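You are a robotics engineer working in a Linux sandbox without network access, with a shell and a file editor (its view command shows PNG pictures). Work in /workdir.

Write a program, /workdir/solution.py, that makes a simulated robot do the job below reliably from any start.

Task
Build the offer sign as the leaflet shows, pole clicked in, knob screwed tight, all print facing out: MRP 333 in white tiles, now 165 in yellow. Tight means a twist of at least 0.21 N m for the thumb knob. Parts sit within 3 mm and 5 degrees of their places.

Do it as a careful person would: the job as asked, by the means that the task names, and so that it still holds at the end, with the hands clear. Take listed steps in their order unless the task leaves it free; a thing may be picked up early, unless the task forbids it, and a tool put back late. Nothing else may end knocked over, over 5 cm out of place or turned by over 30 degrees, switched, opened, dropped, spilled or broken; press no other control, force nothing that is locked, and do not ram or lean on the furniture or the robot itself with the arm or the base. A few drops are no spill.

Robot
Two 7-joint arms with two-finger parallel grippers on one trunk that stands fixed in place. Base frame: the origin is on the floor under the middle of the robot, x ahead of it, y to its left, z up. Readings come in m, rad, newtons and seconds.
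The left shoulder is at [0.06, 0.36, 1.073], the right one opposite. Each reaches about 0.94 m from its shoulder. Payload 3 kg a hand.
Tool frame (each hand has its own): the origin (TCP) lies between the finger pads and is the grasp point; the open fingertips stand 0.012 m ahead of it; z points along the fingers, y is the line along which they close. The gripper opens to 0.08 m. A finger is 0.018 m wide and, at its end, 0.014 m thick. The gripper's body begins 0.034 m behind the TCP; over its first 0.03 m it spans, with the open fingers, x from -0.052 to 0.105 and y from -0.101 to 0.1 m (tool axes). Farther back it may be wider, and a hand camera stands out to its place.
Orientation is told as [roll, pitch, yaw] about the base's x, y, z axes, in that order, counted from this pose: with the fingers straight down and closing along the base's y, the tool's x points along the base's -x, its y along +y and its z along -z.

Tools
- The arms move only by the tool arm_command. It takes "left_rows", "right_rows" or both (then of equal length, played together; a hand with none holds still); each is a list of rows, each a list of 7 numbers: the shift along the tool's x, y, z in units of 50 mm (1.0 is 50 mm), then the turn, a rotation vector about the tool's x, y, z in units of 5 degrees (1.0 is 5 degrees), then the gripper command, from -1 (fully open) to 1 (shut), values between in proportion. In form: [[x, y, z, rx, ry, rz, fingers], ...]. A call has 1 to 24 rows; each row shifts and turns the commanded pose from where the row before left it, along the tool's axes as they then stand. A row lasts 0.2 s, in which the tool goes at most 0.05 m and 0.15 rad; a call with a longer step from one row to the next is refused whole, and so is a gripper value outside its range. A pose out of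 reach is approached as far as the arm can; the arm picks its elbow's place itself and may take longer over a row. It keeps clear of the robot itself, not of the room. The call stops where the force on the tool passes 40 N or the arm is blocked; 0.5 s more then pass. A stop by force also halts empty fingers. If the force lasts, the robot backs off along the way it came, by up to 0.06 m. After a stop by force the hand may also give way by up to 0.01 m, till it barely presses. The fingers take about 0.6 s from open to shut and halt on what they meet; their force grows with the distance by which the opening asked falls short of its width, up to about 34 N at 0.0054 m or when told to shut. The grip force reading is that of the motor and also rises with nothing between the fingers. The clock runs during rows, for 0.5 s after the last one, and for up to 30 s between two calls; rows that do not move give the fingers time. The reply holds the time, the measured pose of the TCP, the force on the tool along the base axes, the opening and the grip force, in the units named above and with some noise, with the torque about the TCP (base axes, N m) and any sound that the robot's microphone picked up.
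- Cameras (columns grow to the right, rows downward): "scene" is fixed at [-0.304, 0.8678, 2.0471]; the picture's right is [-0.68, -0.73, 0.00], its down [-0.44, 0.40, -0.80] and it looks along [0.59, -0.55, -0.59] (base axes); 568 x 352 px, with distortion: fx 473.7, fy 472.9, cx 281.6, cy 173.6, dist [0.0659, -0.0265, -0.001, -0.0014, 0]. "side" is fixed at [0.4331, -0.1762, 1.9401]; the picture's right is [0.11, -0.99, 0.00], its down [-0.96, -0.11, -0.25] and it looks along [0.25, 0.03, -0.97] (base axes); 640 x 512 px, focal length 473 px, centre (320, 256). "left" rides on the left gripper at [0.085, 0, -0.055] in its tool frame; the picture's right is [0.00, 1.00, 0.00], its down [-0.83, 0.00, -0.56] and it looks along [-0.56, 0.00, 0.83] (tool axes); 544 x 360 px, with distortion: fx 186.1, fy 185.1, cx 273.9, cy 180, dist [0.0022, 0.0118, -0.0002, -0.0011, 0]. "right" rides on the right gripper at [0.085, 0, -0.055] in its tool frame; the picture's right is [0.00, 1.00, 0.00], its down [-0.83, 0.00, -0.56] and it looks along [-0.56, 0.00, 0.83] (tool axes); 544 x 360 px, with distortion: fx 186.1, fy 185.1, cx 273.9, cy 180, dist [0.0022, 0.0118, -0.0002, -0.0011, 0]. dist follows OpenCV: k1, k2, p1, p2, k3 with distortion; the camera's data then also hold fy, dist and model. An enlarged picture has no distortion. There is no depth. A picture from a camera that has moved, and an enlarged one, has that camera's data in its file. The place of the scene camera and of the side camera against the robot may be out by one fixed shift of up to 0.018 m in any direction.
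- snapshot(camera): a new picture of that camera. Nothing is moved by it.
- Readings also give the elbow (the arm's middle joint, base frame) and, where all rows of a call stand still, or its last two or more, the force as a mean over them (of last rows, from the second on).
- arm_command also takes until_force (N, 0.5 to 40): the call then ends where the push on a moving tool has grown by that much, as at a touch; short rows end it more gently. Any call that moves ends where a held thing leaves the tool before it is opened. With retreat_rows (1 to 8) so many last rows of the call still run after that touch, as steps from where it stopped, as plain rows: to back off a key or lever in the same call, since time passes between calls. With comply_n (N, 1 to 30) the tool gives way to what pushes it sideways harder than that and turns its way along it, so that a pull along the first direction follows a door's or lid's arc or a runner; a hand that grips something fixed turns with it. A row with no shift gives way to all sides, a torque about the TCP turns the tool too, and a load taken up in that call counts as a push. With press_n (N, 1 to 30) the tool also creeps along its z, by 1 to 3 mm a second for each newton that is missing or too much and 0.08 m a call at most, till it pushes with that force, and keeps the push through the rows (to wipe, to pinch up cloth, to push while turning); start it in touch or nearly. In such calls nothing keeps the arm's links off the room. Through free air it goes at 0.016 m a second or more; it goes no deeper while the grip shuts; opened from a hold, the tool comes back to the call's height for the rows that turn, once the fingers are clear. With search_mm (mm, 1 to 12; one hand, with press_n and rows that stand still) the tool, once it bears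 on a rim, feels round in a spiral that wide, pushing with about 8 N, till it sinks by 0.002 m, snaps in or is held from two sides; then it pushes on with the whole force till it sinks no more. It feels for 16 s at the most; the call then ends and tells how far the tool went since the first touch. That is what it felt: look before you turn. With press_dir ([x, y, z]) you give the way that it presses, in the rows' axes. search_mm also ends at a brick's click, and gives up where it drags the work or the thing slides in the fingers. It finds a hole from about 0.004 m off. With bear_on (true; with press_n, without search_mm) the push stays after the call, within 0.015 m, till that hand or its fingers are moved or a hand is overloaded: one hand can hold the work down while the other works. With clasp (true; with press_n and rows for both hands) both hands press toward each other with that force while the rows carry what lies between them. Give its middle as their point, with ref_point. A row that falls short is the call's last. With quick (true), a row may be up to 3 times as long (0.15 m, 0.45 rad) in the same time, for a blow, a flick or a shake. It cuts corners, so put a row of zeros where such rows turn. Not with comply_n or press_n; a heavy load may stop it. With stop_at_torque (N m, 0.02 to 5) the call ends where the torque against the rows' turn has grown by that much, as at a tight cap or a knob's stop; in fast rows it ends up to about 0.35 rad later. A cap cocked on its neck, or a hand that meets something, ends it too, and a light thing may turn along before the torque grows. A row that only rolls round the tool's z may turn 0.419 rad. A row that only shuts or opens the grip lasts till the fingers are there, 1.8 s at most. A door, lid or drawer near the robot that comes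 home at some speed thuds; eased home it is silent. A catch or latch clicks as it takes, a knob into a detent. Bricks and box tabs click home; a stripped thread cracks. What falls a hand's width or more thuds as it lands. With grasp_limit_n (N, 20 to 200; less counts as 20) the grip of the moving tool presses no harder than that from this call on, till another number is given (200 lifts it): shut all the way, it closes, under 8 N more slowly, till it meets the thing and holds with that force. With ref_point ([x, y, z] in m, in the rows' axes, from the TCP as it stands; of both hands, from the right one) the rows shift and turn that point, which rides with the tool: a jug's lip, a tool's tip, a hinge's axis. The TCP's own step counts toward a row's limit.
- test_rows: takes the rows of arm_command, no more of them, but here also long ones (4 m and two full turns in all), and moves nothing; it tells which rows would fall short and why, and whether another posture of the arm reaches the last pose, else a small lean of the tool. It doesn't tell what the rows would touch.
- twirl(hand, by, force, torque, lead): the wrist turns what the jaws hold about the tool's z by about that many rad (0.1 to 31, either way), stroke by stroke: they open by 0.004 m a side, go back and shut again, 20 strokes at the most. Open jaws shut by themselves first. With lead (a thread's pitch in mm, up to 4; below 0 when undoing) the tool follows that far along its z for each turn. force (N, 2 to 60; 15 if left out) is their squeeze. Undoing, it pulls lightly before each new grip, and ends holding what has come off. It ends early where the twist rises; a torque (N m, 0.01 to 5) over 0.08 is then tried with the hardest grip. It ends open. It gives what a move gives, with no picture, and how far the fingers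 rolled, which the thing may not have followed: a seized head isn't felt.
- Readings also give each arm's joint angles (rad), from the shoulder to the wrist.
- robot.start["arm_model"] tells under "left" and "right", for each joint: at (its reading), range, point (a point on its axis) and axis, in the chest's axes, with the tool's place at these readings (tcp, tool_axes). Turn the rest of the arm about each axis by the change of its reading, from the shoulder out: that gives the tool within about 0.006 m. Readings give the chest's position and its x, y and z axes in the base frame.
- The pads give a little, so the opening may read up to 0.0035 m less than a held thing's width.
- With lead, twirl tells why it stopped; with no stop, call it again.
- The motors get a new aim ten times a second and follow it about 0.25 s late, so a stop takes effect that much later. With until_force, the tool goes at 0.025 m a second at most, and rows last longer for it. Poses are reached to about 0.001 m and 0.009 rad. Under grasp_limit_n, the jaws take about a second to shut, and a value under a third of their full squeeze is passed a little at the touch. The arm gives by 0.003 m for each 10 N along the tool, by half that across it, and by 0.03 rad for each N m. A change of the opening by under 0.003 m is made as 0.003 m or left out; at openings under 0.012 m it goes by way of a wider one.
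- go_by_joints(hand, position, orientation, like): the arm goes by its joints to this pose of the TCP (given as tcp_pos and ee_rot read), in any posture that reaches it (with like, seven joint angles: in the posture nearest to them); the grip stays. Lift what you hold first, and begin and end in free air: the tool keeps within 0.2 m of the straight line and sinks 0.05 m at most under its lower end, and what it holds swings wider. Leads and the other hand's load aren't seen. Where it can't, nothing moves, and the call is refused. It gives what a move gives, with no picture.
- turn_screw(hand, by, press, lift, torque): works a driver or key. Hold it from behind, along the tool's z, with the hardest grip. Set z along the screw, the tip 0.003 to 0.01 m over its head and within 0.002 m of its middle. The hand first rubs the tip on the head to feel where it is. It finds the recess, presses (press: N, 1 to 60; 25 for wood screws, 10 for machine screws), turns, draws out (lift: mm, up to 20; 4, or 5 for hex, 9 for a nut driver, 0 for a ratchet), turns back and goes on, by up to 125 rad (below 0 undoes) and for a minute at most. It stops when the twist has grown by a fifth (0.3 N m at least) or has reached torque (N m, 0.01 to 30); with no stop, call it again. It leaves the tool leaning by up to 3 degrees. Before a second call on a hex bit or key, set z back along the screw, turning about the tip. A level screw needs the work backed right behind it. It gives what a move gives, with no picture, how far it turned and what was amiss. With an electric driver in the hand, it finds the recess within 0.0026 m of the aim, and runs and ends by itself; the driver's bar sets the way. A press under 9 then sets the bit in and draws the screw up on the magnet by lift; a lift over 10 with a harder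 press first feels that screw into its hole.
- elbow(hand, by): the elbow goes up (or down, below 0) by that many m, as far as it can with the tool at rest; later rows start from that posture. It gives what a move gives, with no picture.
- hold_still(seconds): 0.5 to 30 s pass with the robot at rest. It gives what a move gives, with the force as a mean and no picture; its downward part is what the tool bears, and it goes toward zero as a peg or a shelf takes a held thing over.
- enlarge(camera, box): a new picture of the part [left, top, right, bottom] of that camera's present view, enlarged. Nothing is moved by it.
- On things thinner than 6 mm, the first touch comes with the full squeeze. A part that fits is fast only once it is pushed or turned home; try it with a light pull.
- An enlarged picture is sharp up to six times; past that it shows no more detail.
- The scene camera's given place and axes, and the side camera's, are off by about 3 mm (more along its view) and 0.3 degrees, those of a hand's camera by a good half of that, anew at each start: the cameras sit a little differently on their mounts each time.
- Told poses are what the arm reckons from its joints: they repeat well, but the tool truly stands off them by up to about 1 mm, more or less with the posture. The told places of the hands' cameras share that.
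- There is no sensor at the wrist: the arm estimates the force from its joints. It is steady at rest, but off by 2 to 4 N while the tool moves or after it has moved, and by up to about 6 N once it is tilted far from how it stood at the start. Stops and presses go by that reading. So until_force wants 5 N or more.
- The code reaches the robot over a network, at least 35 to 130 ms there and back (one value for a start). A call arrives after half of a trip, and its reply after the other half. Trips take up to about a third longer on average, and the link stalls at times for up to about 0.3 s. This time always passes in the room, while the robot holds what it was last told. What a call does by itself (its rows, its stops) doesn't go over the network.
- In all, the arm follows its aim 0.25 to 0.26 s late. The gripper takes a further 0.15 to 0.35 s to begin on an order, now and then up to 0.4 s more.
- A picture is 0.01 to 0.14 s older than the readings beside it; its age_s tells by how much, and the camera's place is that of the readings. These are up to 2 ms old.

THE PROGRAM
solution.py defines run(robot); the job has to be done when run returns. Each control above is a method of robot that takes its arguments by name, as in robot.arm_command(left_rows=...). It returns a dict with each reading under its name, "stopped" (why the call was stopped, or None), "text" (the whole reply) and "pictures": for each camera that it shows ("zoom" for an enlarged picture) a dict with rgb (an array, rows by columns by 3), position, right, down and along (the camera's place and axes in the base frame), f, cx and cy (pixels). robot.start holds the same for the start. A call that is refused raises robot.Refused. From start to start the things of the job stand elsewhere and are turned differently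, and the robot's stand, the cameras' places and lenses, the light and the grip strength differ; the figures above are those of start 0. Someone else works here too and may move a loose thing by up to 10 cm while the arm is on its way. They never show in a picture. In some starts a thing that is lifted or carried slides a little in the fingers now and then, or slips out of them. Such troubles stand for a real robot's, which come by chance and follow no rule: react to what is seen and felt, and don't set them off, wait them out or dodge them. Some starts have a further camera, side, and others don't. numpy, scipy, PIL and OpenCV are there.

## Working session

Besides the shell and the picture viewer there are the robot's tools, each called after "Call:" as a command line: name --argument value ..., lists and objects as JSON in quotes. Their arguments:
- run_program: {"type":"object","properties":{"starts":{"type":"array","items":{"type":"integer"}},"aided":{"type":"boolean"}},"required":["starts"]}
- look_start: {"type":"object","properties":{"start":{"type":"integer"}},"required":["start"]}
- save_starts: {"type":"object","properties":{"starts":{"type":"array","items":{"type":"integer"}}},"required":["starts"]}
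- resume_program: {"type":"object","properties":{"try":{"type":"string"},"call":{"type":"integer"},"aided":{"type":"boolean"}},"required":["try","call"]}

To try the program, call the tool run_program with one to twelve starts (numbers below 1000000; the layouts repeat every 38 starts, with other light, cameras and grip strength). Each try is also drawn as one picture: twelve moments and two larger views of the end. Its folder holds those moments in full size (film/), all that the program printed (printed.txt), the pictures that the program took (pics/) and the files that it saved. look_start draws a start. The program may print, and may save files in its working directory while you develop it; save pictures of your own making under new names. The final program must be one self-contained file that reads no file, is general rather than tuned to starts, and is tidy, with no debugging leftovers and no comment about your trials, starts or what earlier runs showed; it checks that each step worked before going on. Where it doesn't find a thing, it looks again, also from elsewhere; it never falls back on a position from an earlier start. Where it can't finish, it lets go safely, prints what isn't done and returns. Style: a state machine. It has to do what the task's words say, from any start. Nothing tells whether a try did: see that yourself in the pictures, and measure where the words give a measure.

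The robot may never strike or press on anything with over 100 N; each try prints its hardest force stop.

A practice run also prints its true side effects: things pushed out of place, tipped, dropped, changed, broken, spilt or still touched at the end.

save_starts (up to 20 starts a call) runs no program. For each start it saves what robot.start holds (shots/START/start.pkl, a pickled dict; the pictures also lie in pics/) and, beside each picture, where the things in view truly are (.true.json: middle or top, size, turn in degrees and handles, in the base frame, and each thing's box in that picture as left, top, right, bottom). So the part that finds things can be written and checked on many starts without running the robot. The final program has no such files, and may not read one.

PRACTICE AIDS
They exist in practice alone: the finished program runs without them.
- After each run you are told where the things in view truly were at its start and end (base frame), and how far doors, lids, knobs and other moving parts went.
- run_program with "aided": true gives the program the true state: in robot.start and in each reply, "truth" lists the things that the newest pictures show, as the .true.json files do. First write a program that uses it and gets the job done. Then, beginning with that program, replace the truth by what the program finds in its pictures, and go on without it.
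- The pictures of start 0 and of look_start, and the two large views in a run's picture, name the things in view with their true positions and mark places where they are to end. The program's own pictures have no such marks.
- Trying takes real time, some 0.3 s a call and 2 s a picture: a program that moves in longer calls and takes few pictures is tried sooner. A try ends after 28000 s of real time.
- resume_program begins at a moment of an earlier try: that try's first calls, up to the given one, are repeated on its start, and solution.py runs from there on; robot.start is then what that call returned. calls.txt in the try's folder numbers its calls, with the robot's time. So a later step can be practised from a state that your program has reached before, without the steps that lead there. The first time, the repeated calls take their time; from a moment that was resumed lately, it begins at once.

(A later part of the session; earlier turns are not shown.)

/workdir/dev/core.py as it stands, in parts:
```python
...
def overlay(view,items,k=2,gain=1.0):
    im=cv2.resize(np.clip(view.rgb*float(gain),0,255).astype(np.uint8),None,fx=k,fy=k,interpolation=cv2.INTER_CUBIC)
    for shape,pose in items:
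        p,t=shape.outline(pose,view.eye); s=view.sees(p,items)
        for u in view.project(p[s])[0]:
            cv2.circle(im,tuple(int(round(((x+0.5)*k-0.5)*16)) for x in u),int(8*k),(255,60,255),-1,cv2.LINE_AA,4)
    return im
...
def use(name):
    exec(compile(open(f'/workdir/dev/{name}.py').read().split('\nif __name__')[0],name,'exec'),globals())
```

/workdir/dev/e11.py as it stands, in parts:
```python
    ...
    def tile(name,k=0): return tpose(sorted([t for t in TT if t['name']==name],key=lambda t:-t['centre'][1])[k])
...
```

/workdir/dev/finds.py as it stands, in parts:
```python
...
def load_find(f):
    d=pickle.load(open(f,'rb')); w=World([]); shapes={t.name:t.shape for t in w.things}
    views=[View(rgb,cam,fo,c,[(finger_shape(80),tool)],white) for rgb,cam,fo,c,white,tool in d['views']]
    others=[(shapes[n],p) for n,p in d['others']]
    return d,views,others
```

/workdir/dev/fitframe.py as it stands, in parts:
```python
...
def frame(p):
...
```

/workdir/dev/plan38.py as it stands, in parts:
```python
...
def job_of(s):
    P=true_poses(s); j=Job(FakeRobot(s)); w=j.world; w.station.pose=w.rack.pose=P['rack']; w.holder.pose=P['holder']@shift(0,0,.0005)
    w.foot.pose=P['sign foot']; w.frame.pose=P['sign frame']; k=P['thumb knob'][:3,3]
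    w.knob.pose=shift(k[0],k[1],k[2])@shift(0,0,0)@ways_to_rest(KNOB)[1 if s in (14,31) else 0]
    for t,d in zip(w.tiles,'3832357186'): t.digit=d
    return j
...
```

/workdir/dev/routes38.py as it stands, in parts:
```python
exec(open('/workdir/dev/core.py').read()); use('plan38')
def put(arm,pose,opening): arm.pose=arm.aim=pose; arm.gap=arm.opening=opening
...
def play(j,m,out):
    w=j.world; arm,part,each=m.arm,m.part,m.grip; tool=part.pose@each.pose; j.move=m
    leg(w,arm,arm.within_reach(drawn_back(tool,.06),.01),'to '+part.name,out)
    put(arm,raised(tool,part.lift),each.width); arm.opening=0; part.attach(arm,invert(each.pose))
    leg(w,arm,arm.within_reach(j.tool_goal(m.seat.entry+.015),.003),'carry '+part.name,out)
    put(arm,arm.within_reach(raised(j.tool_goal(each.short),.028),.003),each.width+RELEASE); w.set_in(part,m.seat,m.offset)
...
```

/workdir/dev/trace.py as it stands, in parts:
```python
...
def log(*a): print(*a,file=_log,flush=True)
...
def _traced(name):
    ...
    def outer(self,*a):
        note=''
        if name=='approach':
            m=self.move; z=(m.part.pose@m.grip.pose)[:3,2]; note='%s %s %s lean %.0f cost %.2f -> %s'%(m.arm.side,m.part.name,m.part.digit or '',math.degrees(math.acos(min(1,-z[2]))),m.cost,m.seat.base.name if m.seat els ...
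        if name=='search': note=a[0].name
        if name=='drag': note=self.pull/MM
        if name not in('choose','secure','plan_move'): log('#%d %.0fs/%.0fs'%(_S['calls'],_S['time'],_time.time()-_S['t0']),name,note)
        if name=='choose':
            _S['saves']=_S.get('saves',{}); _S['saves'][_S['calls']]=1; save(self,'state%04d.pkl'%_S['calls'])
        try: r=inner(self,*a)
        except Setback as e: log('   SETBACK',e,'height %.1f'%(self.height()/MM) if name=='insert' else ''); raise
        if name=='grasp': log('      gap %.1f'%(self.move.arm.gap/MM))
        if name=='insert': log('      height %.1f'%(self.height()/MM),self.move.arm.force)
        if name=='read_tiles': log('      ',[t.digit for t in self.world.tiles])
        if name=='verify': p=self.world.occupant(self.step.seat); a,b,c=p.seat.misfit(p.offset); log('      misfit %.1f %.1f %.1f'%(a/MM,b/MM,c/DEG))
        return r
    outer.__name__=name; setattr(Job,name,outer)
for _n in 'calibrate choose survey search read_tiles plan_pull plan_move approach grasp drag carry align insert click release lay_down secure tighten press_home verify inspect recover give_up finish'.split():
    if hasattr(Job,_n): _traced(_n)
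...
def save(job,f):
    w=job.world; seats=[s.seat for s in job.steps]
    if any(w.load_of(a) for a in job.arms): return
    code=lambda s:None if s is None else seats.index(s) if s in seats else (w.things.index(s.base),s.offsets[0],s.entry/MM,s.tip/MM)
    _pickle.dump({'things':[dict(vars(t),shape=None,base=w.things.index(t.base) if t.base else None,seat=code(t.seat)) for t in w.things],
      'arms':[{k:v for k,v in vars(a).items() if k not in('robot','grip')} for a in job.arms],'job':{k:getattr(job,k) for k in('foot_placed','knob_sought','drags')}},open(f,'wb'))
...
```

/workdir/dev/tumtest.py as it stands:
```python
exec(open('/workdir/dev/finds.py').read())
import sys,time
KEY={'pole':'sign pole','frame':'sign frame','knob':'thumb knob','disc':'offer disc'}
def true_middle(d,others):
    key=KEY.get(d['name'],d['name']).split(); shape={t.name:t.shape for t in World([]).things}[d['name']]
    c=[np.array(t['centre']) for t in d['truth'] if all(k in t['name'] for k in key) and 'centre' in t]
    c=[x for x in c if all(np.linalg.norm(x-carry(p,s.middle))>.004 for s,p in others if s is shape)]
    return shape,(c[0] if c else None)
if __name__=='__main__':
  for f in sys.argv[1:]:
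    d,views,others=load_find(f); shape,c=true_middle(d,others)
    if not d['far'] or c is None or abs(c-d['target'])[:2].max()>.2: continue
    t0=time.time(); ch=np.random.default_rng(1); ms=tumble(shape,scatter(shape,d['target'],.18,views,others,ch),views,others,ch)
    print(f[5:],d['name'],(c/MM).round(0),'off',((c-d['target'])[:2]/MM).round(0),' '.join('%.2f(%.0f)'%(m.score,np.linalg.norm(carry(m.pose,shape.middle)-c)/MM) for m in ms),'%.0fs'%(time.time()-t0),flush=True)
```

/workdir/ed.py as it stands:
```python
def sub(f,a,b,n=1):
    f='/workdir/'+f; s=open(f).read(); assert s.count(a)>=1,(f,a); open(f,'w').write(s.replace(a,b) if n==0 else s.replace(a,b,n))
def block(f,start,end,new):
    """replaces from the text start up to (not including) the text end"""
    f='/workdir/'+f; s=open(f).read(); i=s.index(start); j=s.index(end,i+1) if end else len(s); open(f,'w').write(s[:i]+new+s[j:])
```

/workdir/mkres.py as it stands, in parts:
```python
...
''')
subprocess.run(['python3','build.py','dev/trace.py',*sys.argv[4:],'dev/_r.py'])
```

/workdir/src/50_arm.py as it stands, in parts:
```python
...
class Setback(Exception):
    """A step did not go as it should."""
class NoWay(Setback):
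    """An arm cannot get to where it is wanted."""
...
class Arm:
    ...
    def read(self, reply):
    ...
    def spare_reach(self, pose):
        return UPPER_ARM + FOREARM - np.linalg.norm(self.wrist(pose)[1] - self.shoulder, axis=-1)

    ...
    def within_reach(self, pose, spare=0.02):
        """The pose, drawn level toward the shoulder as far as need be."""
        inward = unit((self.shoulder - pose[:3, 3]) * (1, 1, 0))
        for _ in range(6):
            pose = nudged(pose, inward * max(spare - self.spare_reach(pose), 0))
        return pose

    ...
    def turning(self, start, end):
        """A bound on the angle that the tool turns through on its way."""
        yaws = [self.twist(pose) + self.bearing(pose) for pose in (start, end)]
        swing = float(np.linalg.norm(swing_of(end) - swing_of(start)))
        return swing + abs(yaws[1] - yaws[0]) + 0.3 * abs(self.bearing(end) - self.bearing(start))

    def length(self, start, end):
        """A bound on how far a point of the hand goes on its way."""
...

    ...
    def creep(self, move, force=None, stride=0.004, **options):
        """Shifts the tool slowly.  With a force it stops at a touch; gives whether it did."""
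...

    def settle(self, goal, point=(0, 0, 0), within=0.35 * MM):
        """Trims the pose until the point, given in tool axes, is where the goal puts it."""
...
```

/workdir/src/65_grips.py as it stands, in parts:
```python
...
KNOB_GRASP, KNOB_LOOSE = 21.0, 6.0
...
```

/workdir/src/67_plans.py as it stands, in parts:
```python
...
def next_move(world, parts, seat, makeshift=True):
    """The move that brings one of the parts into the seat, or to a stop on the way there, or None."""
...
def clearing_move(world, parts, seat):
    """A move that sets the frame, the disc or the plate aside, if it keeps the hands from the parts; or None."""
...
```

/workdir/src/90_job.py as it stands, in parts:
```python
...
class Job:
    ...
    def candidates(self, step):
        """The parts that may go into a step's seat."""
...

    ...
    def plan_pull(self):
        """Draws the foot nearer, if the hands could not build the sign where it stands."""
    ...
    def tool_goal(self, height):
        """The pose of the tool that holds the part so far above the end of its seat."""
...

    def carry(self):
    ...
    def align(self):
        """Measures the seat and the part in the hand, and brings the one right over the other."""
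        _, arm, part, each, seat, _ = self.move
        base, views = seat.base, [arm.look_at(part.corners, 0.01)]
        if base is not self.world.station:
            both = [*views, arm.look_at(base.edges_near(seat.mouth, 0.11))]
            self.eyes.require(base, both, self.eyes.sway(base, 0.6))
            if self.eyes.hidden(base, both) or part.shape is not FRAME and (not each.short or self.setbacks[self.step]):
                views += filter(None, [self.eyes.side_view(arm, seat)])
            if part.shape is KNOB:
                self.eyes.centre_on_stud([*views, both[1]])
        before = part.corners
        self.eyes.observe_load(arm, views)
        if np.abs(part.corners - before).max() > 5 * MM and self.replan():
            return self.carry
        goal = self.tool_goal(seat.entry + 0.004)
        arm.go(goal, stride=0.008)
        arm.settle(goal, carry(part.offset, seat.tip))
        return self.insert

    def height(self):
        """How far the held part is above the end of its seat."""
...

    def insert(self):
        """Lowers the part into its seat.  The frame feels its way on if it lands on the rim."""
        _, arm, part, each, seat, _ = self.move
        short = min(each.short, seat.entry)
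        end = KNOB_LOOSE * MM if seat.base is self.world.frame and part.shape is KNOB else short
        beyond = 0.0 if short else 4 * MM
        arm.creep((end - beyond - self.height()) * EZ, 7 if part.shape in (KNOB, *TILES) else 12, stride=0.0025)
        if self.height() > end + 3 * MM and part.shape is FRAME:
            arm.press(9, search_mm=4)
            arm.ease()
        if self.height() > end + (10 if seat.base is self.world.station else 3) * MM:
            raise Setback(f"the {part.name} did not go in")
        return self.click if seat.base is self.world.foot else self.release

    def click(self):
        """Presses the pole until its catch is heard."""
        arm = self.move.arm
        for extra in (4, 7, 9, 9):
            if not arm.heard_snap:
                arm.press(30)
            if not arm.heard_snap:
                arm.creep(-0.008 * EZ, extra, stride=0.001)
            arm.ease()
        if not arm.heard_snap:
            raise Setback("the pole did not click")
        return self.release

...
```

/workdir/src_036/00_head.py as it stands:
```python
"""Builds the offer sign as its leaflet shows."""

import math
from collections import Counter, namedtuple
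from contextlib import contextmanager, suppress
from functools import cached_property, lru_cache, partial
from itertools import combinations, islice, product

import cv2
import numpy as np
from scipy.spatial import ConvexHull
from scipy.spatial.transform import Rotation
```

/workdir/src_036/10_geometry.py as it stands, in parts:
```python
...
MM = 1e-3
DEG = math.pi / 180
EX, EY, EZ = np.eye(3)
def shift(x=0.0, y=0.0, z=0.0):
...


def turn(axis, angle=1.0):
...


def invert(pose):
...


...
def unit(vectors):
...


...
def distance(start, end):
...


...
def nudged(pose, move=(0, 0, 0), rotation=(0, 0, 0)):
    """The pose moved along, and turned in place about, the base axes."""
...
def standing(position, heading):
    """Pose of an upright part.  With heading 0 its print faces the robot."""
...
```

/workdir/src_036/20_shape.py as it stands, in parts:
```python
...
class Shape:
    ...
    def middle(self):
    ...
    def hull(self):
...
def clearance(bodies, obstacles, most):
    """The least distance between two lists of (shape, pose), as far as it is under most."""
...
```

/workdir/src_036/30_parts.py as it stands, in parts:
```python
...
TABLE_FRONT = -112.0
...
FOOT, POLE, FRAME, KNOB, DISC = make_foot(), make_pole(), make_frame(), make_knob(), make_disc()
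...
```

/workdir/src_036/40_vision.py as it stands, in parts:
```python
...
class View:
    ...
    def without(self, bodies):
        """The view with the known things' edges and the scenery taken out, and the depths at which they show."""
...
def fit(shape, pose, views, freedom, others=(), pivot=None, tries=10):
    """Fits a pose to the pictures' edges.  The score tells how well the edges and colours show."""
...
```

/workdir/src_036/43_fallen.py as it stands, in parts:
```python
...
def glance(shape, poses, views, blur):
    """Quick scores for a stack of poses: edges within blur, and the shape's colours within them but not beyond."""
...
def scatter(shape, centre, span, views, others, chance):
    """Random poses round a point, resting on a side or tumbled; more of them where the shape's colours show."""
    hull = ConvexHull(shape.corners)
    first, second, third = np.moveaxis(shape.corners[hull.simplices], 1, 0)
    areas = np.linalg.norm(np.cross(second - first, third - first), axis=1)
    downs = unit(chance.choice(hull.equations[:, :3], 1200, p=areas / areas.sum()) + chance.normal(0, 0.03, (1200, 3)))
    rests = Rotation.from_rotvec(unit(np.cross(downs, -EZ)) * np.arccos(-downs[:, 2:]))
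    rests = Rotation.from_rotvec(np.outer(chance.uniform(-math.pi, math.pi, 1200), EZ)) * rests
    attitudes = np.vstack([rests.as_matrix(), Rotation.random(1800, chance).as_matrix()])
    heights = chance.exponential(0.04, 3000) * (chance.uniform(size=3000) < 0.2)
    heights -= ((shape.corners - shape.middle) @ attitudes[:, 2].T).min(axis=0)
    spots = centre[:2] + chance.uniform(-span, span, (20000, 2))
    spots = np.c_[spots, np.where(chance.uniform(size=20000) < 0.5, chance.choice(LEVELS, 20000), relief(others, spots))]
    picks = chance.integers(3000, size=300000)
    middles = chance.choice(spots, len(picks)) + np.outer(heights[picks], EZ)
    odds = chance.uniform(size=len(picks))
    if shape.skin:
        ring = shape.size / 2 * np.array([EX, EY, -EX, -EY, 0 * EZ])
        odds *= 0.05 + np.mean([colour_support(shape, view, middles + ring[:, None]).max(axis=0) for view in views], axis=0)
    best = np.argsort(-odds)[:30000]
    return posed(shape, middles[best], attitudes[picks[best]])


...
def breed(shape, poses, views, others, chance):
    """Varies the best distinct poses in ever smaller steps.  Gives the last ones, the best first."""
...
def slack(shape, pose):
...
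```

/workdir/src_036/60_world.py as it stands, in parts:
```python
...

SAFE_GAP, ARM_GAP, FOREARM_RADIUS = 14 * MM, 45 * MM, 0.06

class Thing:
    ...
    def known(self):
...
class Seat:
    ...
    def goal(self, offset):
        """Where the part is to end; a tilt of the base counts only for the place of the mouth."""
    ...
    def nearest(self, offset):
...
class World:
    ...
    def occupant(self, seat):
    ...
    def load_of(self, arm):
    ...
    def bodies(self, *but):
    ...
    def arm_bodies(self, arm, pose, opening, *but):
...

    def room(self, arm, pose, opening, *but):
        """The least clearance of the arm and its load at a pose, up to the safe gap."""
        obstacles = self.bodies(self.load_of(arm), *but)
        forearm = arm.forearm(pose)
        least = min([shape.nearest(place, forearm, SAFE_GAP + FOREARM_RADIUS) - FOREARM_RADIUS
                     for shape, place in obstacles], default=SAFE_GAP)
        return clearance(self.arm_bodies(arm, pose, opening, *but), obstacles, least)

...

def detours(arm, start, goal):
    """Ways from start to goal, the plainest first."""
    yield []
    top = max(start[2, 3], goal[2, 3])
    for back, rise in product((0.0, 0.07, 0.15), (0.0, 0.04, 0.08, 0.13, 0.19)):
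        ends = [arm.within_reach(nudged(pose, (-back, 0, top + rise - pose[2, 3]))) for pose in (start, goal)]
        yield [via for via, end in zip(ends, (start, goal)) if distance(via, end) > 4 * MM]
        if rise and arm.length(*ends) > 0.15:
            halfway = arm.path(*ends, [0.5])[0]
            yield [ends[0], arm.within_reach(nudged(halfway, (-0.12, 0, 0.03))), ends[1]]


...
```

```bash
cd /workdir; grep -v "stopped in row" runs/037_start121/log.txt | cut -c1-230
```

```text
#215 0s/271s approach right knob  lean 20 cost 1.26 -> frame
      o001 fit knob 0.76 moved [-0.5 -0.3  0.1] 0.0deg  err [-0.2 -0.2  0.1] h20 tilt0 
      o002 fit knob 0.77 moved [-0.1  0.1  0.1] 0.0deg  err [-0.3 -0.2  0.2] h20 tilt0 
#222 434s/278s grasp 
      gap 26.9
#230 441s/284s carry 
#233 450s/295s align 
      o003 fit frame 0.46 moved [ 1.5 -1.4  0.5] 0.6deg  err [ 1.  -0.4  1.1] h-0 tilt1 
      o004 side 0.55 bias [ 0.3 -0.1  1.8] span 333 slant 72 yaw -64
      o005 stud 0.53 [ 0.4  0.6 -0.8]
      o006 held knob 2 0.67/0.67/0.50 moved [-1.  -0.3  0.6] 0.4deg  err [ 0.8 -0.9  0.6] h20 tilt0
X off (4, 0) real [ 3.9 -0. ] after [ 6.2 -1.6] touch True h 7.9 f [ 0.2 -0.7 -0.5] knob-pole [  7.  -1. 102.] pole [725.  36. 979.] tilt 0/0 | pull False h 12.8 [ 1.8 -1.7 -3.8]
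X off (0, 4) real [0.  4.1] after [1.9 2.8] touch True h 7.8 f [ 0.7  1.1 -0.3] knob-pole [  2.   3. 102.] pole [725.  37. 979.] tilt 0/0 | pull False h 12.6 [ 1.7 -1.7 -3.2]
X off (-4, 0) real [-3.9 -0.3] after [-1.3 -0.3] touch True h 6.9 f [ 1.1 -0.6  0.9] knob-pole [  0.   0. 100.] pole [725.  36. 979.] tilt 0/0 | pull True h 6.9 [ 1.6 -0.6  1.6]
   knob-pole [  0.   0. 100.] pole [725.  36. 979.] tilt 0/0
#264 478s/330s insert 
      height 6.8 [1.5 3.1 2.3]
#265 479s/333s release 
#267 482s/335s tighten 
      o007 fit frame 0.53 moved [-0.8  0.9 -0.6] 0.3deg  err [0.5 1.2 0.5] h-0 tilt1 
      o008 fit knob 0.65 moved [0.6 0.4 3. ] 0.0deg  err [0.6 0.9 0.4] h-2 tilt0 
       left twirl #276 ['fingers rolled: 18.326'] [1.0, -0.7, -0.9] 0.0429
       left twirl #277 ['fingers rolled: 15.708'] [0.1, 0.5, -2.1] 0.0417
       left twirl #278 ['fingers rolled: 3.648', 'stopped: the twist at the wrist rose to the torque asked for'] [-1.0, 0.8, 0.1] 0.0417
       left twirl #279 ['fingers rolled: 0.017', 'stopped: the twist at the wrist rose to the torque asked for'] [1.3, 0.0, 0.9] 0.0417
       left twirl #280 ['fingers rolled: 0.017', 'stopped: the twist at the wrist rose to the torque asked for'] [0.6, 0.1, 0.9] 0.0417
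#282 688s/576s verify 
      o009 fit frame 0.74 moved [-1.6 -1.  -0.2] 1.8deg  err [-0.   0.1 -0.7] h0 tilt0 
      o010 fit knob 0.75 moved [-0.4  0.6  1.2] 0.7deg  err [0.3 0.5 0.4] h24 tilt0 
      misfit 0.7 1.2 0.7
```

```bash
cd /workdir
cat > /tmp/e.py <<'E'
from ed import *
A,W,G,P,Y,J='src/50_arm.py','src/60_world.py','src/65_grips.py','src/67_plans.py','src/70_eyes.py','src/90_job.py'
sub(J,'''        arm.settle(goal, carry(part.offset, seat.tip))
        return self.insert
''','''        arm.settle(goal, carry(part.offset, seat.tip))
        return self.start_knob if seat.shape is KNOB and base is self.world.frame else self.insert
''')
sub(J,'''        short = min(each.short, seat.entry)
        end = KNOB_LOOSE * MM if seat.base is self.world.frame and part.shape is KNOB else short
        beyond = 0.0 if short else 4 * MM
''','''        end = min(each.short, seat.entry)
        beyond = 0.0 if end else 4 * MM
''')
sub(J,'''    def click(self):''','''    def start_knob(self):
        """Sets the knob on the stud, and tries with a light pull whether the thread has taken it."""
        _, arm, part, _, seat, _ = self.move
        for aside in [np.zeros(3), *(2 * MM * turn(EZ, angle * DEG)[:3, 0] for angle in (0, 120, 240, 60, 180, 300))]:
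            arm.settle(nudged(self.tool_goal(seat.entry + 0.004), aside), carry(part.offset, seat.tip))
            arm.creep(((KNOB_LOOSE - 4) * MM - self.height()) * EZ, 7, stride=0.0025)
            if arm.creep(5 * MM * EZ, 6, stride=MM):
                return self.release
        raise Setback("the knob did not catch on the stud")

    def click(self):''')
sub('dev/trace.py',"align insert click","align insert start_knob click")
sub('dev/trace.py',"if name=='insert': log(","if name in('insert','start_knob'): log(")
E
python3 /tmp/e.py; grep -h "SETBACK" runs/034_*/log.txt runs/031_*/log.txt runs/036_start117/log.txt | cut -c1-70 | sort | uniq -c | sort -rn; grep -c "press 9" runs/03[1246]_*/log.txt | grep -v ":0"; for k in pole frame "yellow tile" "white tile" "name plate" disc; do echo -n "$k: "; grep -h -A4 "held $k" runs/03[46]_*/log.txt | grep "^ *height" | awk '{printf "%s ", $2}'; echo; done
```

```text
     12    SETBACK the left arm has no free way 
      7    SETBACK the knob is not where it was 
      5    SETBACK no hand can bring the knob to its place 
      2    SETBACK the right arm was stopped: the held thing left the tool 
      2    SETBACK the left arm was stopped: the held thing left the tool 
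      2    SETBACK the fingers did not close on the knob 
      1    SETBACK the yellow tile did not go in height 15.4
      1    SETBACK the right arm has no free way 
      1    SETBACK the pole did not go in height 3.6
      1    SETBACK the frame is not where it was 
      1    SETBACK the foot is not where it was 
      1    SETBACK the fingers met something over the frame 
      1    SETBACK the disc does not sit home 
pole: 1.4 1.7 1.2 1.4 2.8 2.0 0.9 0.8 1.8 0.8 1.9 1.6 -1.2 2.2 1.9 0.1 
frame: -0.4 -1.1 -0.4 -0.2 -0.5 0.2 -0.2 -0.3 -0.6 -0.1 0.2 1.2 0.2 
yellow tile: 8.8 0.9 8.8 9.7 9.0 0.1 8.6 9.1 8.9 0.2 9.0 11.0 8.6 0.5 8.8 8.4 8.6 0.5 8.2 9.0 8.6 0.3 8.8 7.9 8.3 0.9 8.8 9.3 8.5 0.4 9.7 9.0 9.5 8.2 9.1 8.6 1.8 
white tile: 8.5 8.6 7.9 9.6 8.4 0.6 8.7 8.8 9.4 8.3 8.5 8.9 0.1 9.3 8.9 8.2 9.0 7.7 8.5 1.7 10.0 9.4 8.8 8.1 9.0 9.3 1.4 9.5 0.2 8.9 8.8 9.0 
name plate: 0.9 0.0 0.7 1.0 -0.2 0.5 0.3 -0.2 0.6 
disc: 0.8 0.2 -0.2 0.8 8.7 1.6 8.7 0.3 1.8 8.4 0.5 8.6 
```

```bash
cd /workdir && cat > /tmp/e.py <<'E'
from ed import *
A,W,G,P,Y,J='src/50_arm.py','src/60_world.py','src/65_grips.py','src/67_plans.py','src/70_eyes.py','src/90_job.py'
sub(J,'(10 if seat.base is self.world.station else 3) * MM','(10 if seat.base in (self.world.station, self.world.foot) else 3) * MM')
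sub(W,'SAFE_GAP, ARM_GAP, FOREARM_RADIUS = 14 * MM, 45 * MM, 0.06','SAFE_GAP, LOAD_GAP, ARM_GAP, FOREARM_RADIUS = 14 * MM, 20 * MM, 45 * MM, 0.06')
block(W,'    def room(self','def detours(','''    def room(self, arm, pose, opening, *but, most=SAFE_GAP):
        """The least clearance of the arm and its load at a pose, as far as it is under most."""
        obstacles = self.bodies(self.load_of(arm), *but)
        forearm = arm.forearm(pose)
        least = min([shape.nearest(place, forearm, most + FOREARM_RADIUS) - FOREARM_RADIUS
                     for shape, place in obstacles], default=most)
        return clearance(self.arm_bodies(arm, pose, opening, *but), obstacles, least)

    def leeway(self, arm, pose, opening, most=SAFE_GAP):
        """Like room, but the other arm counts too, and has to be given a wider berth."""
        other = self.other(arm)
        hands = self.arm_bodies(arm, pose, opening), self.arm_bodies(other, other.pose, other.gap)
        forearms = arm.forearm(pose), other.forearm(other.pose)
        apart = min(ARM_GAP, np.linalg.norm(forearms[0][:, None] - forearms[1], axis=2).min() - 2 * FOREARM_RADIUS)
        for hand, forearm in zip(hands, forearms[::-1]):
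            for shape, place in hand:
                apart = shape.nearest(place, forearm, apart + FOREARM_RADIUS) - FOREARM_RADIUS
        return min(self.room(arm, pose, opening, most=most), clearance(*hands, apart) + most - ARM_GAP)

    def risk(self, points):
        """How bad it would be if a part fell from each of these points.

        From higher up it scatters wider, and it is lost beyond the table's edge, out of reach, or under the sign."""
        _, back, height = np.moveaxis(carry(invert(self.station.pose), points), -1, 0)
        margins = [back - TABLE_FRONT * MM, 0.22 - back]
        if self.frame.root is self.foot:
            margins.append(np.linalg.norm((points - self.foot.middle)[..., :2], axis=-1) - 0.05)
        return height + sum(1 - np.tanh(margin / (0.015 + 0.6 * height)) for margin in margins) / 2

    def route(self, arm, goal):
        """The poses by which the arm gets to the goal without touching anything."""
        way = self.load_of(arm) and Passage(self, arm, goal, LOAD_GAP).careful_way()
        passage = Passage(self, arm, goal, SAFE_GAP)
        return way or passage.plain_way() or passage.explored_way()


class Passage:
    """The ways from an arm's pose to a goal that keep a gap to all things, or less of it near their ends."""

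    def __init__(self, world, arm, goal, gap):
        self.world, self.arm, self.start, self.goal, self.gap = world, arm, arm.aim, goal, gap
        self.opening, self.known = max(arm.opening, arm.gap), {}
        self.ends = [(pose, world.leeway(arm, pose, self.opening, gap)) for pose in (arm.aim, goal)]
        self.least_spare = min(0.006, arm.spare_reach(arm.aim), arm.spare_reach(goal)) - MM

    def free(self, pose):
        need = min(self.gap, *(room + 0.2 * distance(pose, end) for end, room in self.ends)) - 2 * MM
        return self.arm.spare_reach(pose) > self.least_spare and self.world.leeway(self.arm, pose, self.opening, self.gap) >= need

    def passable(self, first, second):
        key = first.tobytes() + second.tobytes()
        if key not in self.known:
            count = math.ceil(self.arm.length(first, second) / 0.016 + 1e-9)
            steps = sorted(range(1, count + 1), key=lambda step: -(step & -step))
            self.known[key] = all(self.free(*self.arm.path(first, second, [step / count])) for step in steps)
        return self.known[key]

    def detours(self):
        """The stopping places of some usual ways, the plainest first."""
        arm, ends = self.arm, (self.start, self.goal)
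        yield []
        top = max(end[2, 3] for end in ends)
        for back, rise in product((0.0, 0.07, 0.15), (0.0, 0.04, 0.08, 0.13, 0.19)):
            vias = [arm.within_reach(nudged(end, (-back, 0, top + rise - end[2, 3]))) for end in ends]
            yield [via for via, end in zip(vias, ends) if distance(via, end) > 4 * MM]
            if rise and arm.length(*vias) > 0.15:
                halfway = arm.path(*vias, [0.5])[0]
                yield [vias[0], arm.within_reach(nudged(halfway, (-0.12, 0, 0.03))), vias[1]]

    def plain_way(self):
        for vias in self.detours():
            legs = list(zip([self.start, *vias], [*vias, self.goal]))
            if all(self.passable(*leg) for leg in (legs[0], *legs[:0:-1])):
                return [*vias, self.goal]
        return None

    def careful_way(self):
        """Of the ways over random stopping places, the one on which a fall of the load would do the least harm."""
        arm, load, chance = self.arm, self.world.load_of(self.arm), np.random.default_rng(0)
        shares = np.clip(chance.uniform(-0.25, 1.25, 300), 0, 1)
        low, high = sorted((self.start[2, 3], self.goal[2, 3]))
        places = self.start[:3, 3] + np.outer(shares, (self.goal - self.start)[:3, 3])
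        places += chance.normal(0, (0.05, 0.015, 0), (300, 3)) * chance.integers(3, size=(300, 1)) / 2
        places[:, 2] = chance.uniform(low - 0.02, high + 0.08, 300)
        vias = [arm.within_reach(nudged(pose, place - pose[:3, 3]), 0.008)
                for pose, place in zip(arm.path(self.start, self.goal, shares), places)]
        kept = [number for number, via in enumerate(vias) if self.free(via)]
        poses, shares = np.array([self.start, *(vias[number] for number in kept), self.goal]), np.r_[0, shares[kept], 1]
        middles = (poses @ load.offset @ shift(*load.shape.middle))[:, :3, 3]
        legs = middles - middles[:, None]
        lengths = np.maximum(np.linalg.norm(legs, axis=2), 0.3 * arm.turning(self.start, self.goal) * abs(shares - shares[:, None]))
        costs = (lengths + 0.04) * np.mean([self.world.risk(middles[:, None] + legs * share) for share in (0.1, 0.37, 0.63, 0.9)], axis=0)
        for _ in range(MOST_LEGS):
            way = cheapest_path(costs)
            blocked = next((leg for leg in zip(way, way[1:]) if not self.passable(*poses[list(leg)])), None)
            if not blocked:
                return list(poses[way[1:]])
            costs[blocked] = np.inf
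        return None

    def explored_way(self):
        """Grows random branches from both ends until two of them meet, and then leaves out what it can."""
        arm, chance, trees = self.arm, np.random.default_rng(0), ([[self.start]], [[self.goal]])
        for side in (0, 1) * 250:
            branch, other = (tree[chance.integers(len(tree))] for tree in (trees[side], trees[1 - side]))
            step = chance.uniform(0.02, 0.12)
            pose = arm.path(branch[-1], other[-1], [chance.uniform(-step, 4 * step) * chance.integers(2)])[0]
            pose = arm.within_reach(nudged(pose, chance.normal((-0.2, 0, 0.3), 0.6) * step), 0.008)
            if self.passable(branch[-1], pose):
                trees[side].append(branch + [pose])
                other = min(trees[1 - side], key=lambda each: arm.length(each[-1], pose))
                if self.passable(pose, other[-1]):
                    way = (branch + [pose] + other[::-1])[::1 - 2 * side]
                    for via in way[1:-1]:
                        index = next(index for index, each in enumerate(way) if each is via)
                        if self.passable(way[index - 1], way[index + 1]):
                            del way[index]
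                    return way[1:]
        raise NoWay(f"the {arm.side} arm has no free way")


def cheapest_path(costs):
    """The cheapest path from the first to the last row of a table of costs; empty if there is none."""
    before, path = dijkstra(costs, indices=0, return_predecessors=True)[1], [len(costs) - 1]
    while path[0] > 0:
        path.insert(0, before[path[0]])
    return [] if path[0] else path


MOST_LEGS = 600
''')
s=open(W).read(); s=s[:s.index('MOST_LEGS = 600\n')].rstrip()+'\n'; s=s.replace('= 14 * MM, 20 * MM, 45 * MM, 0.06\n','= 14 * MM, 20 * MM, 45 * MM, 0.06\nMOST_LEGS = 600\n'); open(W,'w').write(s)
sub('src/00_head.py','from scipy.spatial import','from scipy.sparse.csgraph import dijkstra\nfrom scipy.spatial import')
E
python3 /tmp/e.py; tail -12 src/60_world.py; cat > dev/carry38.py <<'E'
exec(open('/workdir/dev/core.py').read()); use('routes38')
def haz(w,arm,way):
    load=w.load_of(arm); way=[arm.aim,*way]; t=0
    for a,b in zip(way,way[1:]):
        m=(np.array(arm.path(a,b,(.1,.37,.63,.9)))@load.offset@shift(*load.shape.middle))[:,:3,3]
        t+=(max(distance(a,b),.3*arm.turning(a,b))+.04)*w.risk(m).mean()
    return t
def leg(w,arm,goal,name,out):
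    o=w.other(arm); put(o,o.rest,o.gap)
    if name.startswith('carry'):
        t0=time.time(); P=Passage(w,arm,goal,LOAD_GAP); way=P.careful_way(); t=time.time()-t0; plain=Passage(w,arm,goal,SAFE_GAP).plain_way()
        out.append('%s %s/%s n%d c%d %.0fs'%(name[6:9],'%.0f'%(haz(w,arm,way)*1e3) if way else '-','%.0f'%(haz(w,arm,plain)*1e3) if plain else '-',len(way or []),len(P.known),t))
        if '-v' in sys.argv and way: print(name,[(carry(invert(w.station.pose),p[:3,3])/MM).round(0).astype(int).tolist() for p in [arm.aim,*way]])
    put(arm,goal,arm.gap)
for s in map(int,[a for a in sys.argv[1:] if a!='-v']):
    j=job_of(s); w=j.world; j.knob_sought=True; j.plan_pull(); w.foot.pose=nudged(w.foot.pose,j.pull); out=[]
    for a in j.arms: put(a,a.rest,.08)
    for st in j.steps:
        while not w.occupant(st.seat):
            m=next_move(w,j.candidates(st),st.seat) or clearing_move(w,j.candidates(st),st.seat); play(j,m,out)
    print(s,' | '.join(out),flush=True)
E
cat dev/core.py | head -20; (python3 dev/carry38.py 0 -v & python3 dev/carry38.py 4 18; wait)
```

```text
                        if self.passable(way[index - 1], way[index + 1]):
                            del way[index]
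                    return way[1:]
        raise NoWay(f"the {arm.side} arm has no free way")


def cheapest_path(costs):
    """The cheapest path from the first to the last row of a table of costs; empty if there is none."""
    before, path = dijkstra(costs, indices=0, return_predecessors=True)[1], [len(costs) - 1]
    while path[0] > 0:
        path.insert(0, before[path[0]])
    return [] if path[0] else path
# loads the src modules into one namespace for offline work
import glob,json,pickle,os
from PIL import Image,ImageDraw
for _f in sorted(glob.glob('/workdir/src/*.py')):
    exec(compile(open(_f).read(),_f,'exec'),globals())
np.set_printoptions(precision=2,suppress=True,linewidth=160)
def cam_of(c):
    T=np.eye(4); T[:3,:3]=Rotation.from_matrix(np.array([c['right'],c['down'],c['along']]).T).as_matrix(); T[:3,3]=c['position']; return T
def loadv(path,C=np.eye(4),**kw):
    path=path.replace('.png','');c=json.load(open(path+'.json'))
    return View(np.array(Image.open(path+'.png').convert('RGB')),cam_of(c)@C,c['f'],(c['cx'],c['cy']),**kw)
def overlay(view,items,k=2,gain=1.0):
    im=cv2.resize(np.clip(view.rgb*float(gain),0,255).astype(np.uint8),None,fx=k,fy=k,interpolation=cv2.INTER_CUBIC)
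    for shape,pose in items:
        p,t=shape.outline(pose,view.eye); s=view.sees(p,items)
        for u in view.project(p[s])[0]:
            cv2.circle(im,tuple(int(round(((x+0.5)*k-0.5)*16)) for x in u),int(8*k),(255,60,255),-1,cv2.LINE_AA,4)
    return im
def tool_of(r,h):
    T=np.eye(4); T[:3,:3]=Rotation.from_euler('xyz',r[h+'_ee_rot']).as_matrix()@np.diag([-1.,1,-1]); T[:3,3]=r[h+'_tcp_pos']; return T
4 pol -/299 n0 c624 4s | fra -/328 n0 c647 7s | kno 286/522 n4 c148 4s | yel 158/388 n3 c333 5s | yel -/83 n0 c652 7s | yel 229/292 n3 c607 8s | yel 271/351 n4 c583 8s | whi 236/294 n3 c304 5s | whi 278/443 n3 c464 8s | whi 237/397 n2 c124 3s | nam 319/475 n3 c422 6s | dis 220/275 n3 c440 8s
carry knob [[580, -73, 34], [583, -85, 80], [387, 41, 247], [300, 48, 229]]
carry yellow tile [[0, 25, 95], [3, 13, 113], [201, -47, 188], [268, -18, 167]]
carry yellow tile [[0, 25, 95], [-11, 8, 131], [266, -95, 155], [315, -27, 167]]
carry white tile [[-114, -31, 77], [-135, -5, 78], [198, -7, 221], [296, 1, 209]]
carry white tile [[114, -31, 77], [338, -80, 183], [333, -6, 209]]
carry white tile [[0, -32, 76], [3, -45, 89], [209, -81, 92], [373, -88, 182], [370, -15, 209]]
carry disc [[600, -15, 100], [554, 27, 107], [436, 35, 296], [361, 16, 273]]
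0 pol -/379 n0 c631 5s | fra -/325 n0 c652 7s | kno 284/547 n3 c267 4s | yel 165/260 n3 c444 6s | yel -/83 n0 c655 7s | yel 226/306 n3 c574 8s | yel -/376 n0 c668 8s | whi 239/296 n3 c327 6s | whi 246/388 n2 c229 5s | whi 291/473 n4 c441 7s | nam -/476 n0 c632 8s | dis 219/270 n3 c348 7s
18 pol 176/187 n4 c181 4s | fra -/- n0 c251 4s | kno 257/288 n3 c470 7s | yel 148/250 n3 c347 5s | yel 165/230 n3 c110 3s | yel 231/320 n3 c586 7s | whi 227/288 n4 c363 7s | whi 250/423 n4 c375 7s | whi 212/377 n4 c97 3s | nam 302/346 n3 c328 6s | dis 223/291 n3 c312 7s
```

```bash
cd /workdir && cat > /tmp/e.py <<'E'
from ed import *
A,W,G,P,Y,J='src/50_arm.py','src/60_world.py','src/65_grips.py','src/67_plans.py','src/70_eyes.py','src/90_job.py'
block(W,'    def passable(self','    def detours(','''    def blocked(self, first, second):
        """A share of the straight way between two poses at which it is not free; 0 if there is none."""
        key = first.tobytes() + second.tobytes()
        if key not in self.known:
            count = math.ceil(self.arm.length(first, second) / 0.016 + 1e-9)
            shares = [step / count for step in sorted(range(1, count + 1), key=lambda step: -(step & -step))]
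            self.known[key] = next((share for share in shares if not self.free(*self.arm.path(first, second, [share]))), 0)
        return self.known[key]

''')
sub(W,'if all(self.passable(*leg) for leg in (legs[0], *legs[:0:-1])):','if not any(self.blocked(*leg) for leg in (legs[0], *legs[:0:-1])):')
s=open(W).read().replace('if self.passable(','if not self.blocked('); open(W,'w').write(s)
block(W,'        margins = [back','    def route(','''        losses = [(1.0, back - TABLE_FRONT * MM), (0.7, 0.22 - back)]
        if self.frame.root is self.foot:
            losses.append((0.4, np.linalg.norm((points - self.foot.middle)[..., :2], axis=-1) - 0.05))
        return height + sum(odds * (1 - np.tanh(margin / (0.015 + 0.6 * height))) / 2 for odds, margin in losses)

''')
block(W,'    def careful_way(','    def explored_way(','''    def random_stops(self, count):
        """Free poses round the straight way, between its two ends, and at what share of the way each is turned."""
        arm, chance = self.arm, np.random.default_rng(0)
        shares = np.clip(chance.uniform(-0.25, 1.25, count), 0, 1)
        low, high = sorted((self.start[2, 3], self.goal[2, 3]))
        moves = chance.normal(0, (0.025, 0.008, 0), (count, 3)) * chance.integers(3, size=(count, 1))
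        heights = chance.uniform(low - 0.02, high + 0.08, count)
        stops = [(arm.within_reach(nudged(pose, move + (height - pose[2, 3]) * EZ), 0.008), share)
                 for pose, move, height, share in zip(arm.path(self.start, self.goal, shares), moves, heights, shares)]
        return map(np.array, zip((self.start, 0), *(stop for stop in stops if self.free(stop[0])), (self.goal, 1)))

    def careful_way(self):
        """The way on which a fall of the load would do the least harm, or None.

        Legs are checked only along the cheapest way.  One that is blocked takes those that pass close by with it."""
        load, (poses, shares) = self.world.load_of(self.arm), self.random_stops(300)
        middles = (poses @ load.offset @ shift(*load.shape.middle))[:, :3, 3]
        places = np.c_[middles, 0.1 * self.arm.turning(self.start, self.goal) * shares]
        legs = places - places[:, None]
        lengths = np.linalg.norm(legs, axis=2) + 1e-6
        risks = [self.world.risk(middles[:, None] + legs[..., :3] * share) for share in (0.1, 0.37, 0.63, 0.9)]
        costs = (np.maximum(lengths, 3 * abs(legs[..., 3])) + 0.04) * np.mean(risks, axis=0)
        for _ in range(MOST_LEGS):
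            way = cheapest_path(costs)
            leg = next((leg for leg in zip(way, way[1:]) if self.blocked(*poses[list(leg)])), None)
            if not leg:
                return list(poses[way[1:]])
            block = places[leg[0]] + legs[leg] * self.blocked(*poses[list(leg)])
            along = np.clip(np.einsum("ik,ijk->ij", block - places, legs) / lengths ** 2, 0, 1)
            misses = np.linalg.norm((places - block)[:, None] + legs * along[..., None], axis=2)
            costs[misses < min(0.012, 0.3 * np.linalg.norm(places[[0, -1]] - block, axis=1).min())] = costs[leg] = np.inf
        return None

''')
sub(W,'MOST_LEGS = 600','MOST_LEGS = 400')
E
python3 /tmp/e.py;  (python3 dev/carry38.py 0 -v & python3 dev/carry38.py 4 18; wait)
```

```text
4 pol 187/267 n3 c77 2s | fra 201/312 n3 c101 3s | kno 213/377 n4 c35 2s | yel 132/312 n3 c48 2s | yel -/75 n0 c81 2s | yel 191/238 n3 c89 3s | yel 235/302 n4 c88 3s | whi 210/238 n3 c58 2s | whi 215/369 n4 c77 3s | whi 188/327 n2 c39 3s | nam 258/381 n4 c62 2s | dis 172/233 n3 c40 2s
carry pole [[678, 120, 201], [684, 42, 282], [593, 37, 205], [424, 29, 237], [300, 48, 221]]
carry frame [[538, 115, 130], [436, 96, 328], [379, 38, 322], [300, 48, 249]]
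carry knob [[580, -73, 34], [583, -86, 56], [529, -51, 128], [444, 36, 224], [387, 41, 247], [300, 48, 229]]
carry yellow tile [[0, 25, 95], [-12, 8, 131], [201, -47, 188], [268, -18, 167]]
carry yellow tile [[0, 25, 95], [3, 1, 145], [264, -95, 155], [315, -27, 167]]
carry yellow tile [[-114, 25, 95], [-111, 1, 145], [126, -5, 124], [116, -5, 143], [301, -104, 155], [362, -36, 167]]
carry white tile [[-114, -31, 77], [-116, -8, 110], [215, -5, 224], [296, 1, 209]]
carry white tile [[114, -31, 77], [339, -80, 183], [333, -6, 209]]
carry white tile [[0, -32, 76], [-2, -9, 110], [373, -88, 182], [370, -15, 209]]
carry name plate [[490, -35, 70], [493, -48, 89], [461, -51, 229], [270, -24, 239], [253, 37, 244]]
carry disc [[600, -15, 100], [554, 27, 107], [436, 35, 296], [361, 16, 273]]
0 pol 224/343 n4 c83 2s | fra 207/310 n3 c108 3s | kno 252/458 n5 c44 2s | yel 135/189 n3 c58 2s | yel -/75 n0 c86 2s | yel 184/252 n3 c83 3s | yel 230/329 n5 c76 3s | whi 190/241 n3 c41 2s | whi 177/314 n2 c42 3s | whi 234/406 n3 c54 3s | nam 295/379 n4 c81 3s | dis 173/230 n3 c42 2s
18 pol 162/168 n4 c18 1s | fra -/- n0 c26 2s | kno 194/222 n4 c60 2s | yel 122/179 n3 c59 2s | yel 148/176 n4 c67 3s | yel 185/273 n3 c73 3s | whi 194/232 n4 c66 3s | whi 186/352 n4 c59 2s | whi 171/311 n3 c37 2s | nam 215/266 n3 c36 2s | dis 187/249 n3 c59 2s
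```

```bash
cd /workdir && cat > /tmp/t.py <<'E'
exec(open('/workdir/dev/core.py').read()); use('tumtest')
d,views,others=load_find('runs/036_start129/tum01.pkl'); shape,c=true_middle(d,others); print(c,d['target'],shape.skin.keys())
T=[t for t in d['truth'] if 'pole' in t['name']][0]; print(T)
vs=[v.without(others) for v in views]
for h in range(0,90,15):
    p=standing((c[0],c[1],c[2]-shape.middle[2]),h*DEG)
    print(h,[round(float(glance(shape,p[None],vs,b*MM)[0]),3) for b in (9,4,1)],'%.2f'%fit(shape,p,vs,slack(shape,p),others,tries=4).score)
ch=np.random.default_rng(1); S=scatter(shape,d['target'],.18,views,others,ch); m=S[:,:3,:3]@shape.middle+S[:,:3,3]
print('near upright',((abs(S[:,2,2])>.98)&(np.linalg.norm(m-c,axis=1)<.02)).sum(),(abs(S[:,2,2])>.98).sum())
sc=glance(shape,S[:3000],vs,9*MM); print(np.sort(sc)[::-1][[0,10,60,300]])
Image.fromarray(np.hstack([overlay(v,[(shape,p)],1,1.5) for v in views])).save('v/a.png')
E
python3 /tmp/t.py
```

```text
[ 0.68 -0.32  0.97] [ 0.69 -0.25  1.01] dict_keys([])
{'name': 'sign pole', 'centre': [0.677, -0.321, 0.975], 'size': [0.016, 0.016, 0.181], 'yaw': -95.0, 'tilt': 0, 'foot_top_z': [0.884, 1.065]}
0 [0.03, 0.032, 0.033] 0.39
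15 [0.029, 0.029, 0.028] 0.28
30 [0.027, 0.027, 0.022] 0.20
45 [0.027, 0.025, 0.021] 0.19
60 [0.03, 0.03, 0.029] 0.23
75 [0.031, 0.033, 0.033] 0.34
near upright 7 662
[0.03 0.03 0.02 0.02]
```

View /workdir/v/a.png

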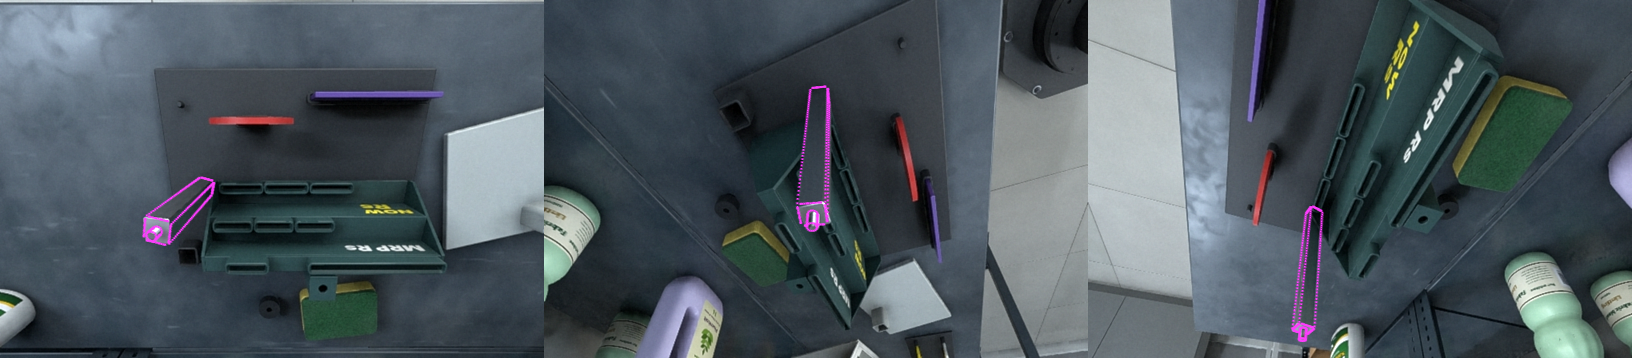

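```bash
cd /workdir && cat > /tmp/e.py <<'E'
from ed import *
F='src/43_fallen.py'
sub(F,'''    downs = unit(chance.choice(hull.equations[:, :3], 1200, p=areas / areas.sum()) + chance.normal(0, 0.03, (1200, 3)))
''','''    downs = np.vstack([chance.choice(hull.equations[:, :3], 950, p=areas / areas.sum()), np.tile(-EZ, (250, 1))])
    downs = unit(downs + chance.normal(0, 0.02, (1200, 3)))
''')
sub(F,'''resting on a side or tumbled;''','''upright, on a side or tumbled;''')
E
python3 /tmp/e.py; python3 dev/tumtest.py runs/036_start129/tum01.pkl runs/036_start130/tum01.pkl runs/036_start123/tum01.pkl  runs/036_start139/tum01.pkl & python3 dev/tumtest.py runs/036_start114/tum01.pkl runs/036_start132/tum0[1357].pkl runs/036_start117/tum0[13].pkl; wait
```

```text
036_start114/tum01.pkl pole [ 753. -401.  975.] off [-20. -13.] 0.43(1) 0.17(242) 0.16(243) 0.17(235) 0.16(240) 0.15(237) 15s
036_start129/tum01.pkl pole [ 677. -321.  975.] off [-16. -71.] 0.23(96) 0.22(105) 0.23(96) 0.21(95) 0.21(98) 0.22(118) 15s
036_start130/tum01.pkl pole [697. -26. 896.] off [-31. 147.] 0.57(2) 0.57(2) 0.53(3) 15s
036_start132/tum01.pkl knob [ 712. -249.  896.] off [  0. -15.] 0.16(77) 0.15(83) 0.12(75) 15s
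036_start132/tum03.pkl white tile [638.  91. 890.] off [24. 28.] 0.65(1) 0.66(1) 0.64(1) 0.64(1) 0.63(1) 0.48(179) 14s
036_start123/tum01.pkl pole [ 732. -180.  896.] off [ 8. 46.] 0.44(3) 0.43(3) 0.43(1) 0.42(2) 15s
036_start132/tum05.pkl white tile [638.  91. 890.] off [ 1. -0.] 0.59(2) 0.59(2) 0.59(2) 0.58(2) 0.56(3) 0.47(2) 13s
036_start139/tum01.pkl pole [ 693. -467.  884.] off [-64. -88.] 0.74(0) 0.74(0) 0.74(0) 16s
036_start132/tum07.pkl white tile [638.  91. 890.] off [1. 0.] 0.70(1) 0.69(1) 0.68(1) 0.60(2) 0.60(2) 0.46(2) 9s
036_start117/tum01.pkl frame [ 821. -251.  944.] off [18.  4.] 0.32(2) 0.32(2) 0.32(2) 0.32(2) 0.22(3) 0.20(11) 25s
036_start117/tum03.pkl knob [ 696. -475.  888.] off [-0. -2.] 0.38(2) 9s
```

```bash
cd /workdir && cat > /tmp/t.py <<'E'
exec(open('/workdir/dev/core.py').read()); use('tumtest')
for f in('runs/036_start129/tum01.pkl','runs/036_start132/tum01.pkl'):
  d,views,others=load_find(f); shape,c=true_middle(d,others)
  vs=[v.without(others) for v in views]
  for seed in (1,2):
    ch=np.random.default_rng(seed); S=scatter(shape,d['target'],.18,views,others,ch)
    B=breed(shape,S,vs,others,ch); m=B[:,:3,:3]@shape.middle+B[:,:3,3]
    print((np.linalg.norm(m-c,axis=1)/MM).round(0).astype(int).tolist(), (glance(shape,B,vs,MM)[[0,-1]]*1000).round(0))
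E
python3 /tmp/t.py; grep -A8 "FORCED" runs/036_start132/log.txt | head -12 | cut -c1-150
```

```text
[95, 96, 94, 95, 95, 94, 94, 94, 95, 94, 96, 95, 95, 94, 95, 95, 94, 95, 94, 96, 96, 98, 104, 94, 94, 106, 96, 121, 95, 264, 96, 95, 271, 118, 95, 105, 105, 96, 105, 93] [37. 36.]
[107, 106, 106, 263, 264, 264, 106, 264, 265, 106, 106, 263, 264, 263, 265, 105, 264, 263, 266, 265, 266, 263, 106, 263, 265, 265, 265, 217, 266, 217, 105, 106, 263, 217, 264, 80, 217, 217, 265, 94] [37. 36.]
[81, 78, 81, 80, 79, 79, 78, 79, 80, 81, 80, 79, 80, 80, 78, 80, 77, 80, 81, 79, 76, 81, 77, 79, 80, 82, 80, 78, 77, 78, 77, 76, 77, 76, 79, 77, 81, 80, 78, 76] [164. 147.]
[82, 78, 82, 79, 78, 78, 83, 77, 78, 77, 82, 80, 80, 77, 78, 77, 81, 77, 76, 79, 78, 83, 79, 78, 83, 81, 78, 79, 77, 79, 76, 82, 80, 79, 78, 83, 80, 78, 80, 77] [162. 151.]
   FORCED DROP at [ 712.2 -228.   986.1] gap 0.0
      go failed right [ 709.7   86.2 1105.3] miss [   1.4 -288.  -101.3] 23.8deg spare 42 twist -8 swing [18.6 -7.4  0. ] q [0.04, 0.32, 0.19, 1.92, 0
   SETBACK the right arm was stopped: the held thing left the tool 
#124 213s/433s recover 
#126 215s/434s search knob
      o030 fit knob 0.08 moved [1.  0.4 3.7] 1.2deg  err [ -1.2 335.7 181.6] h-97 tilt0 FAILED
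      o031 tum01 far 3 0.43 0.24 0.17 0.18 at [ 711.3 -248.9  896.1] y [-0.2 -1.   0. ] z [ 0. -0.  1.]  err [-0.7  0.1  0.1] h168 tilt0 15s
      o032 tum02 close 3 0.63 at [ 711.4 -249.2  896.9] y [-0.2 -1.   0. ] z [-0.  0.  1.]  err [-0.6 -0.2  0.9] h171 tilt0 4s
      look_round True 0.63  err [-0.6 -0.2  0. ] h171 tilt0
--
   FORCED DROP at [ 614.    12.1 1086.1] gap 0.0
      go failed left [ 654.    12.1 1086.1] miss [-39.4  -0.6  -0.8] 0.5deg spare 175 twist 72 swing [ -3.3 -27.8   0. ] q [0.24, 0.14, 0.36, 2.0, -0.
```

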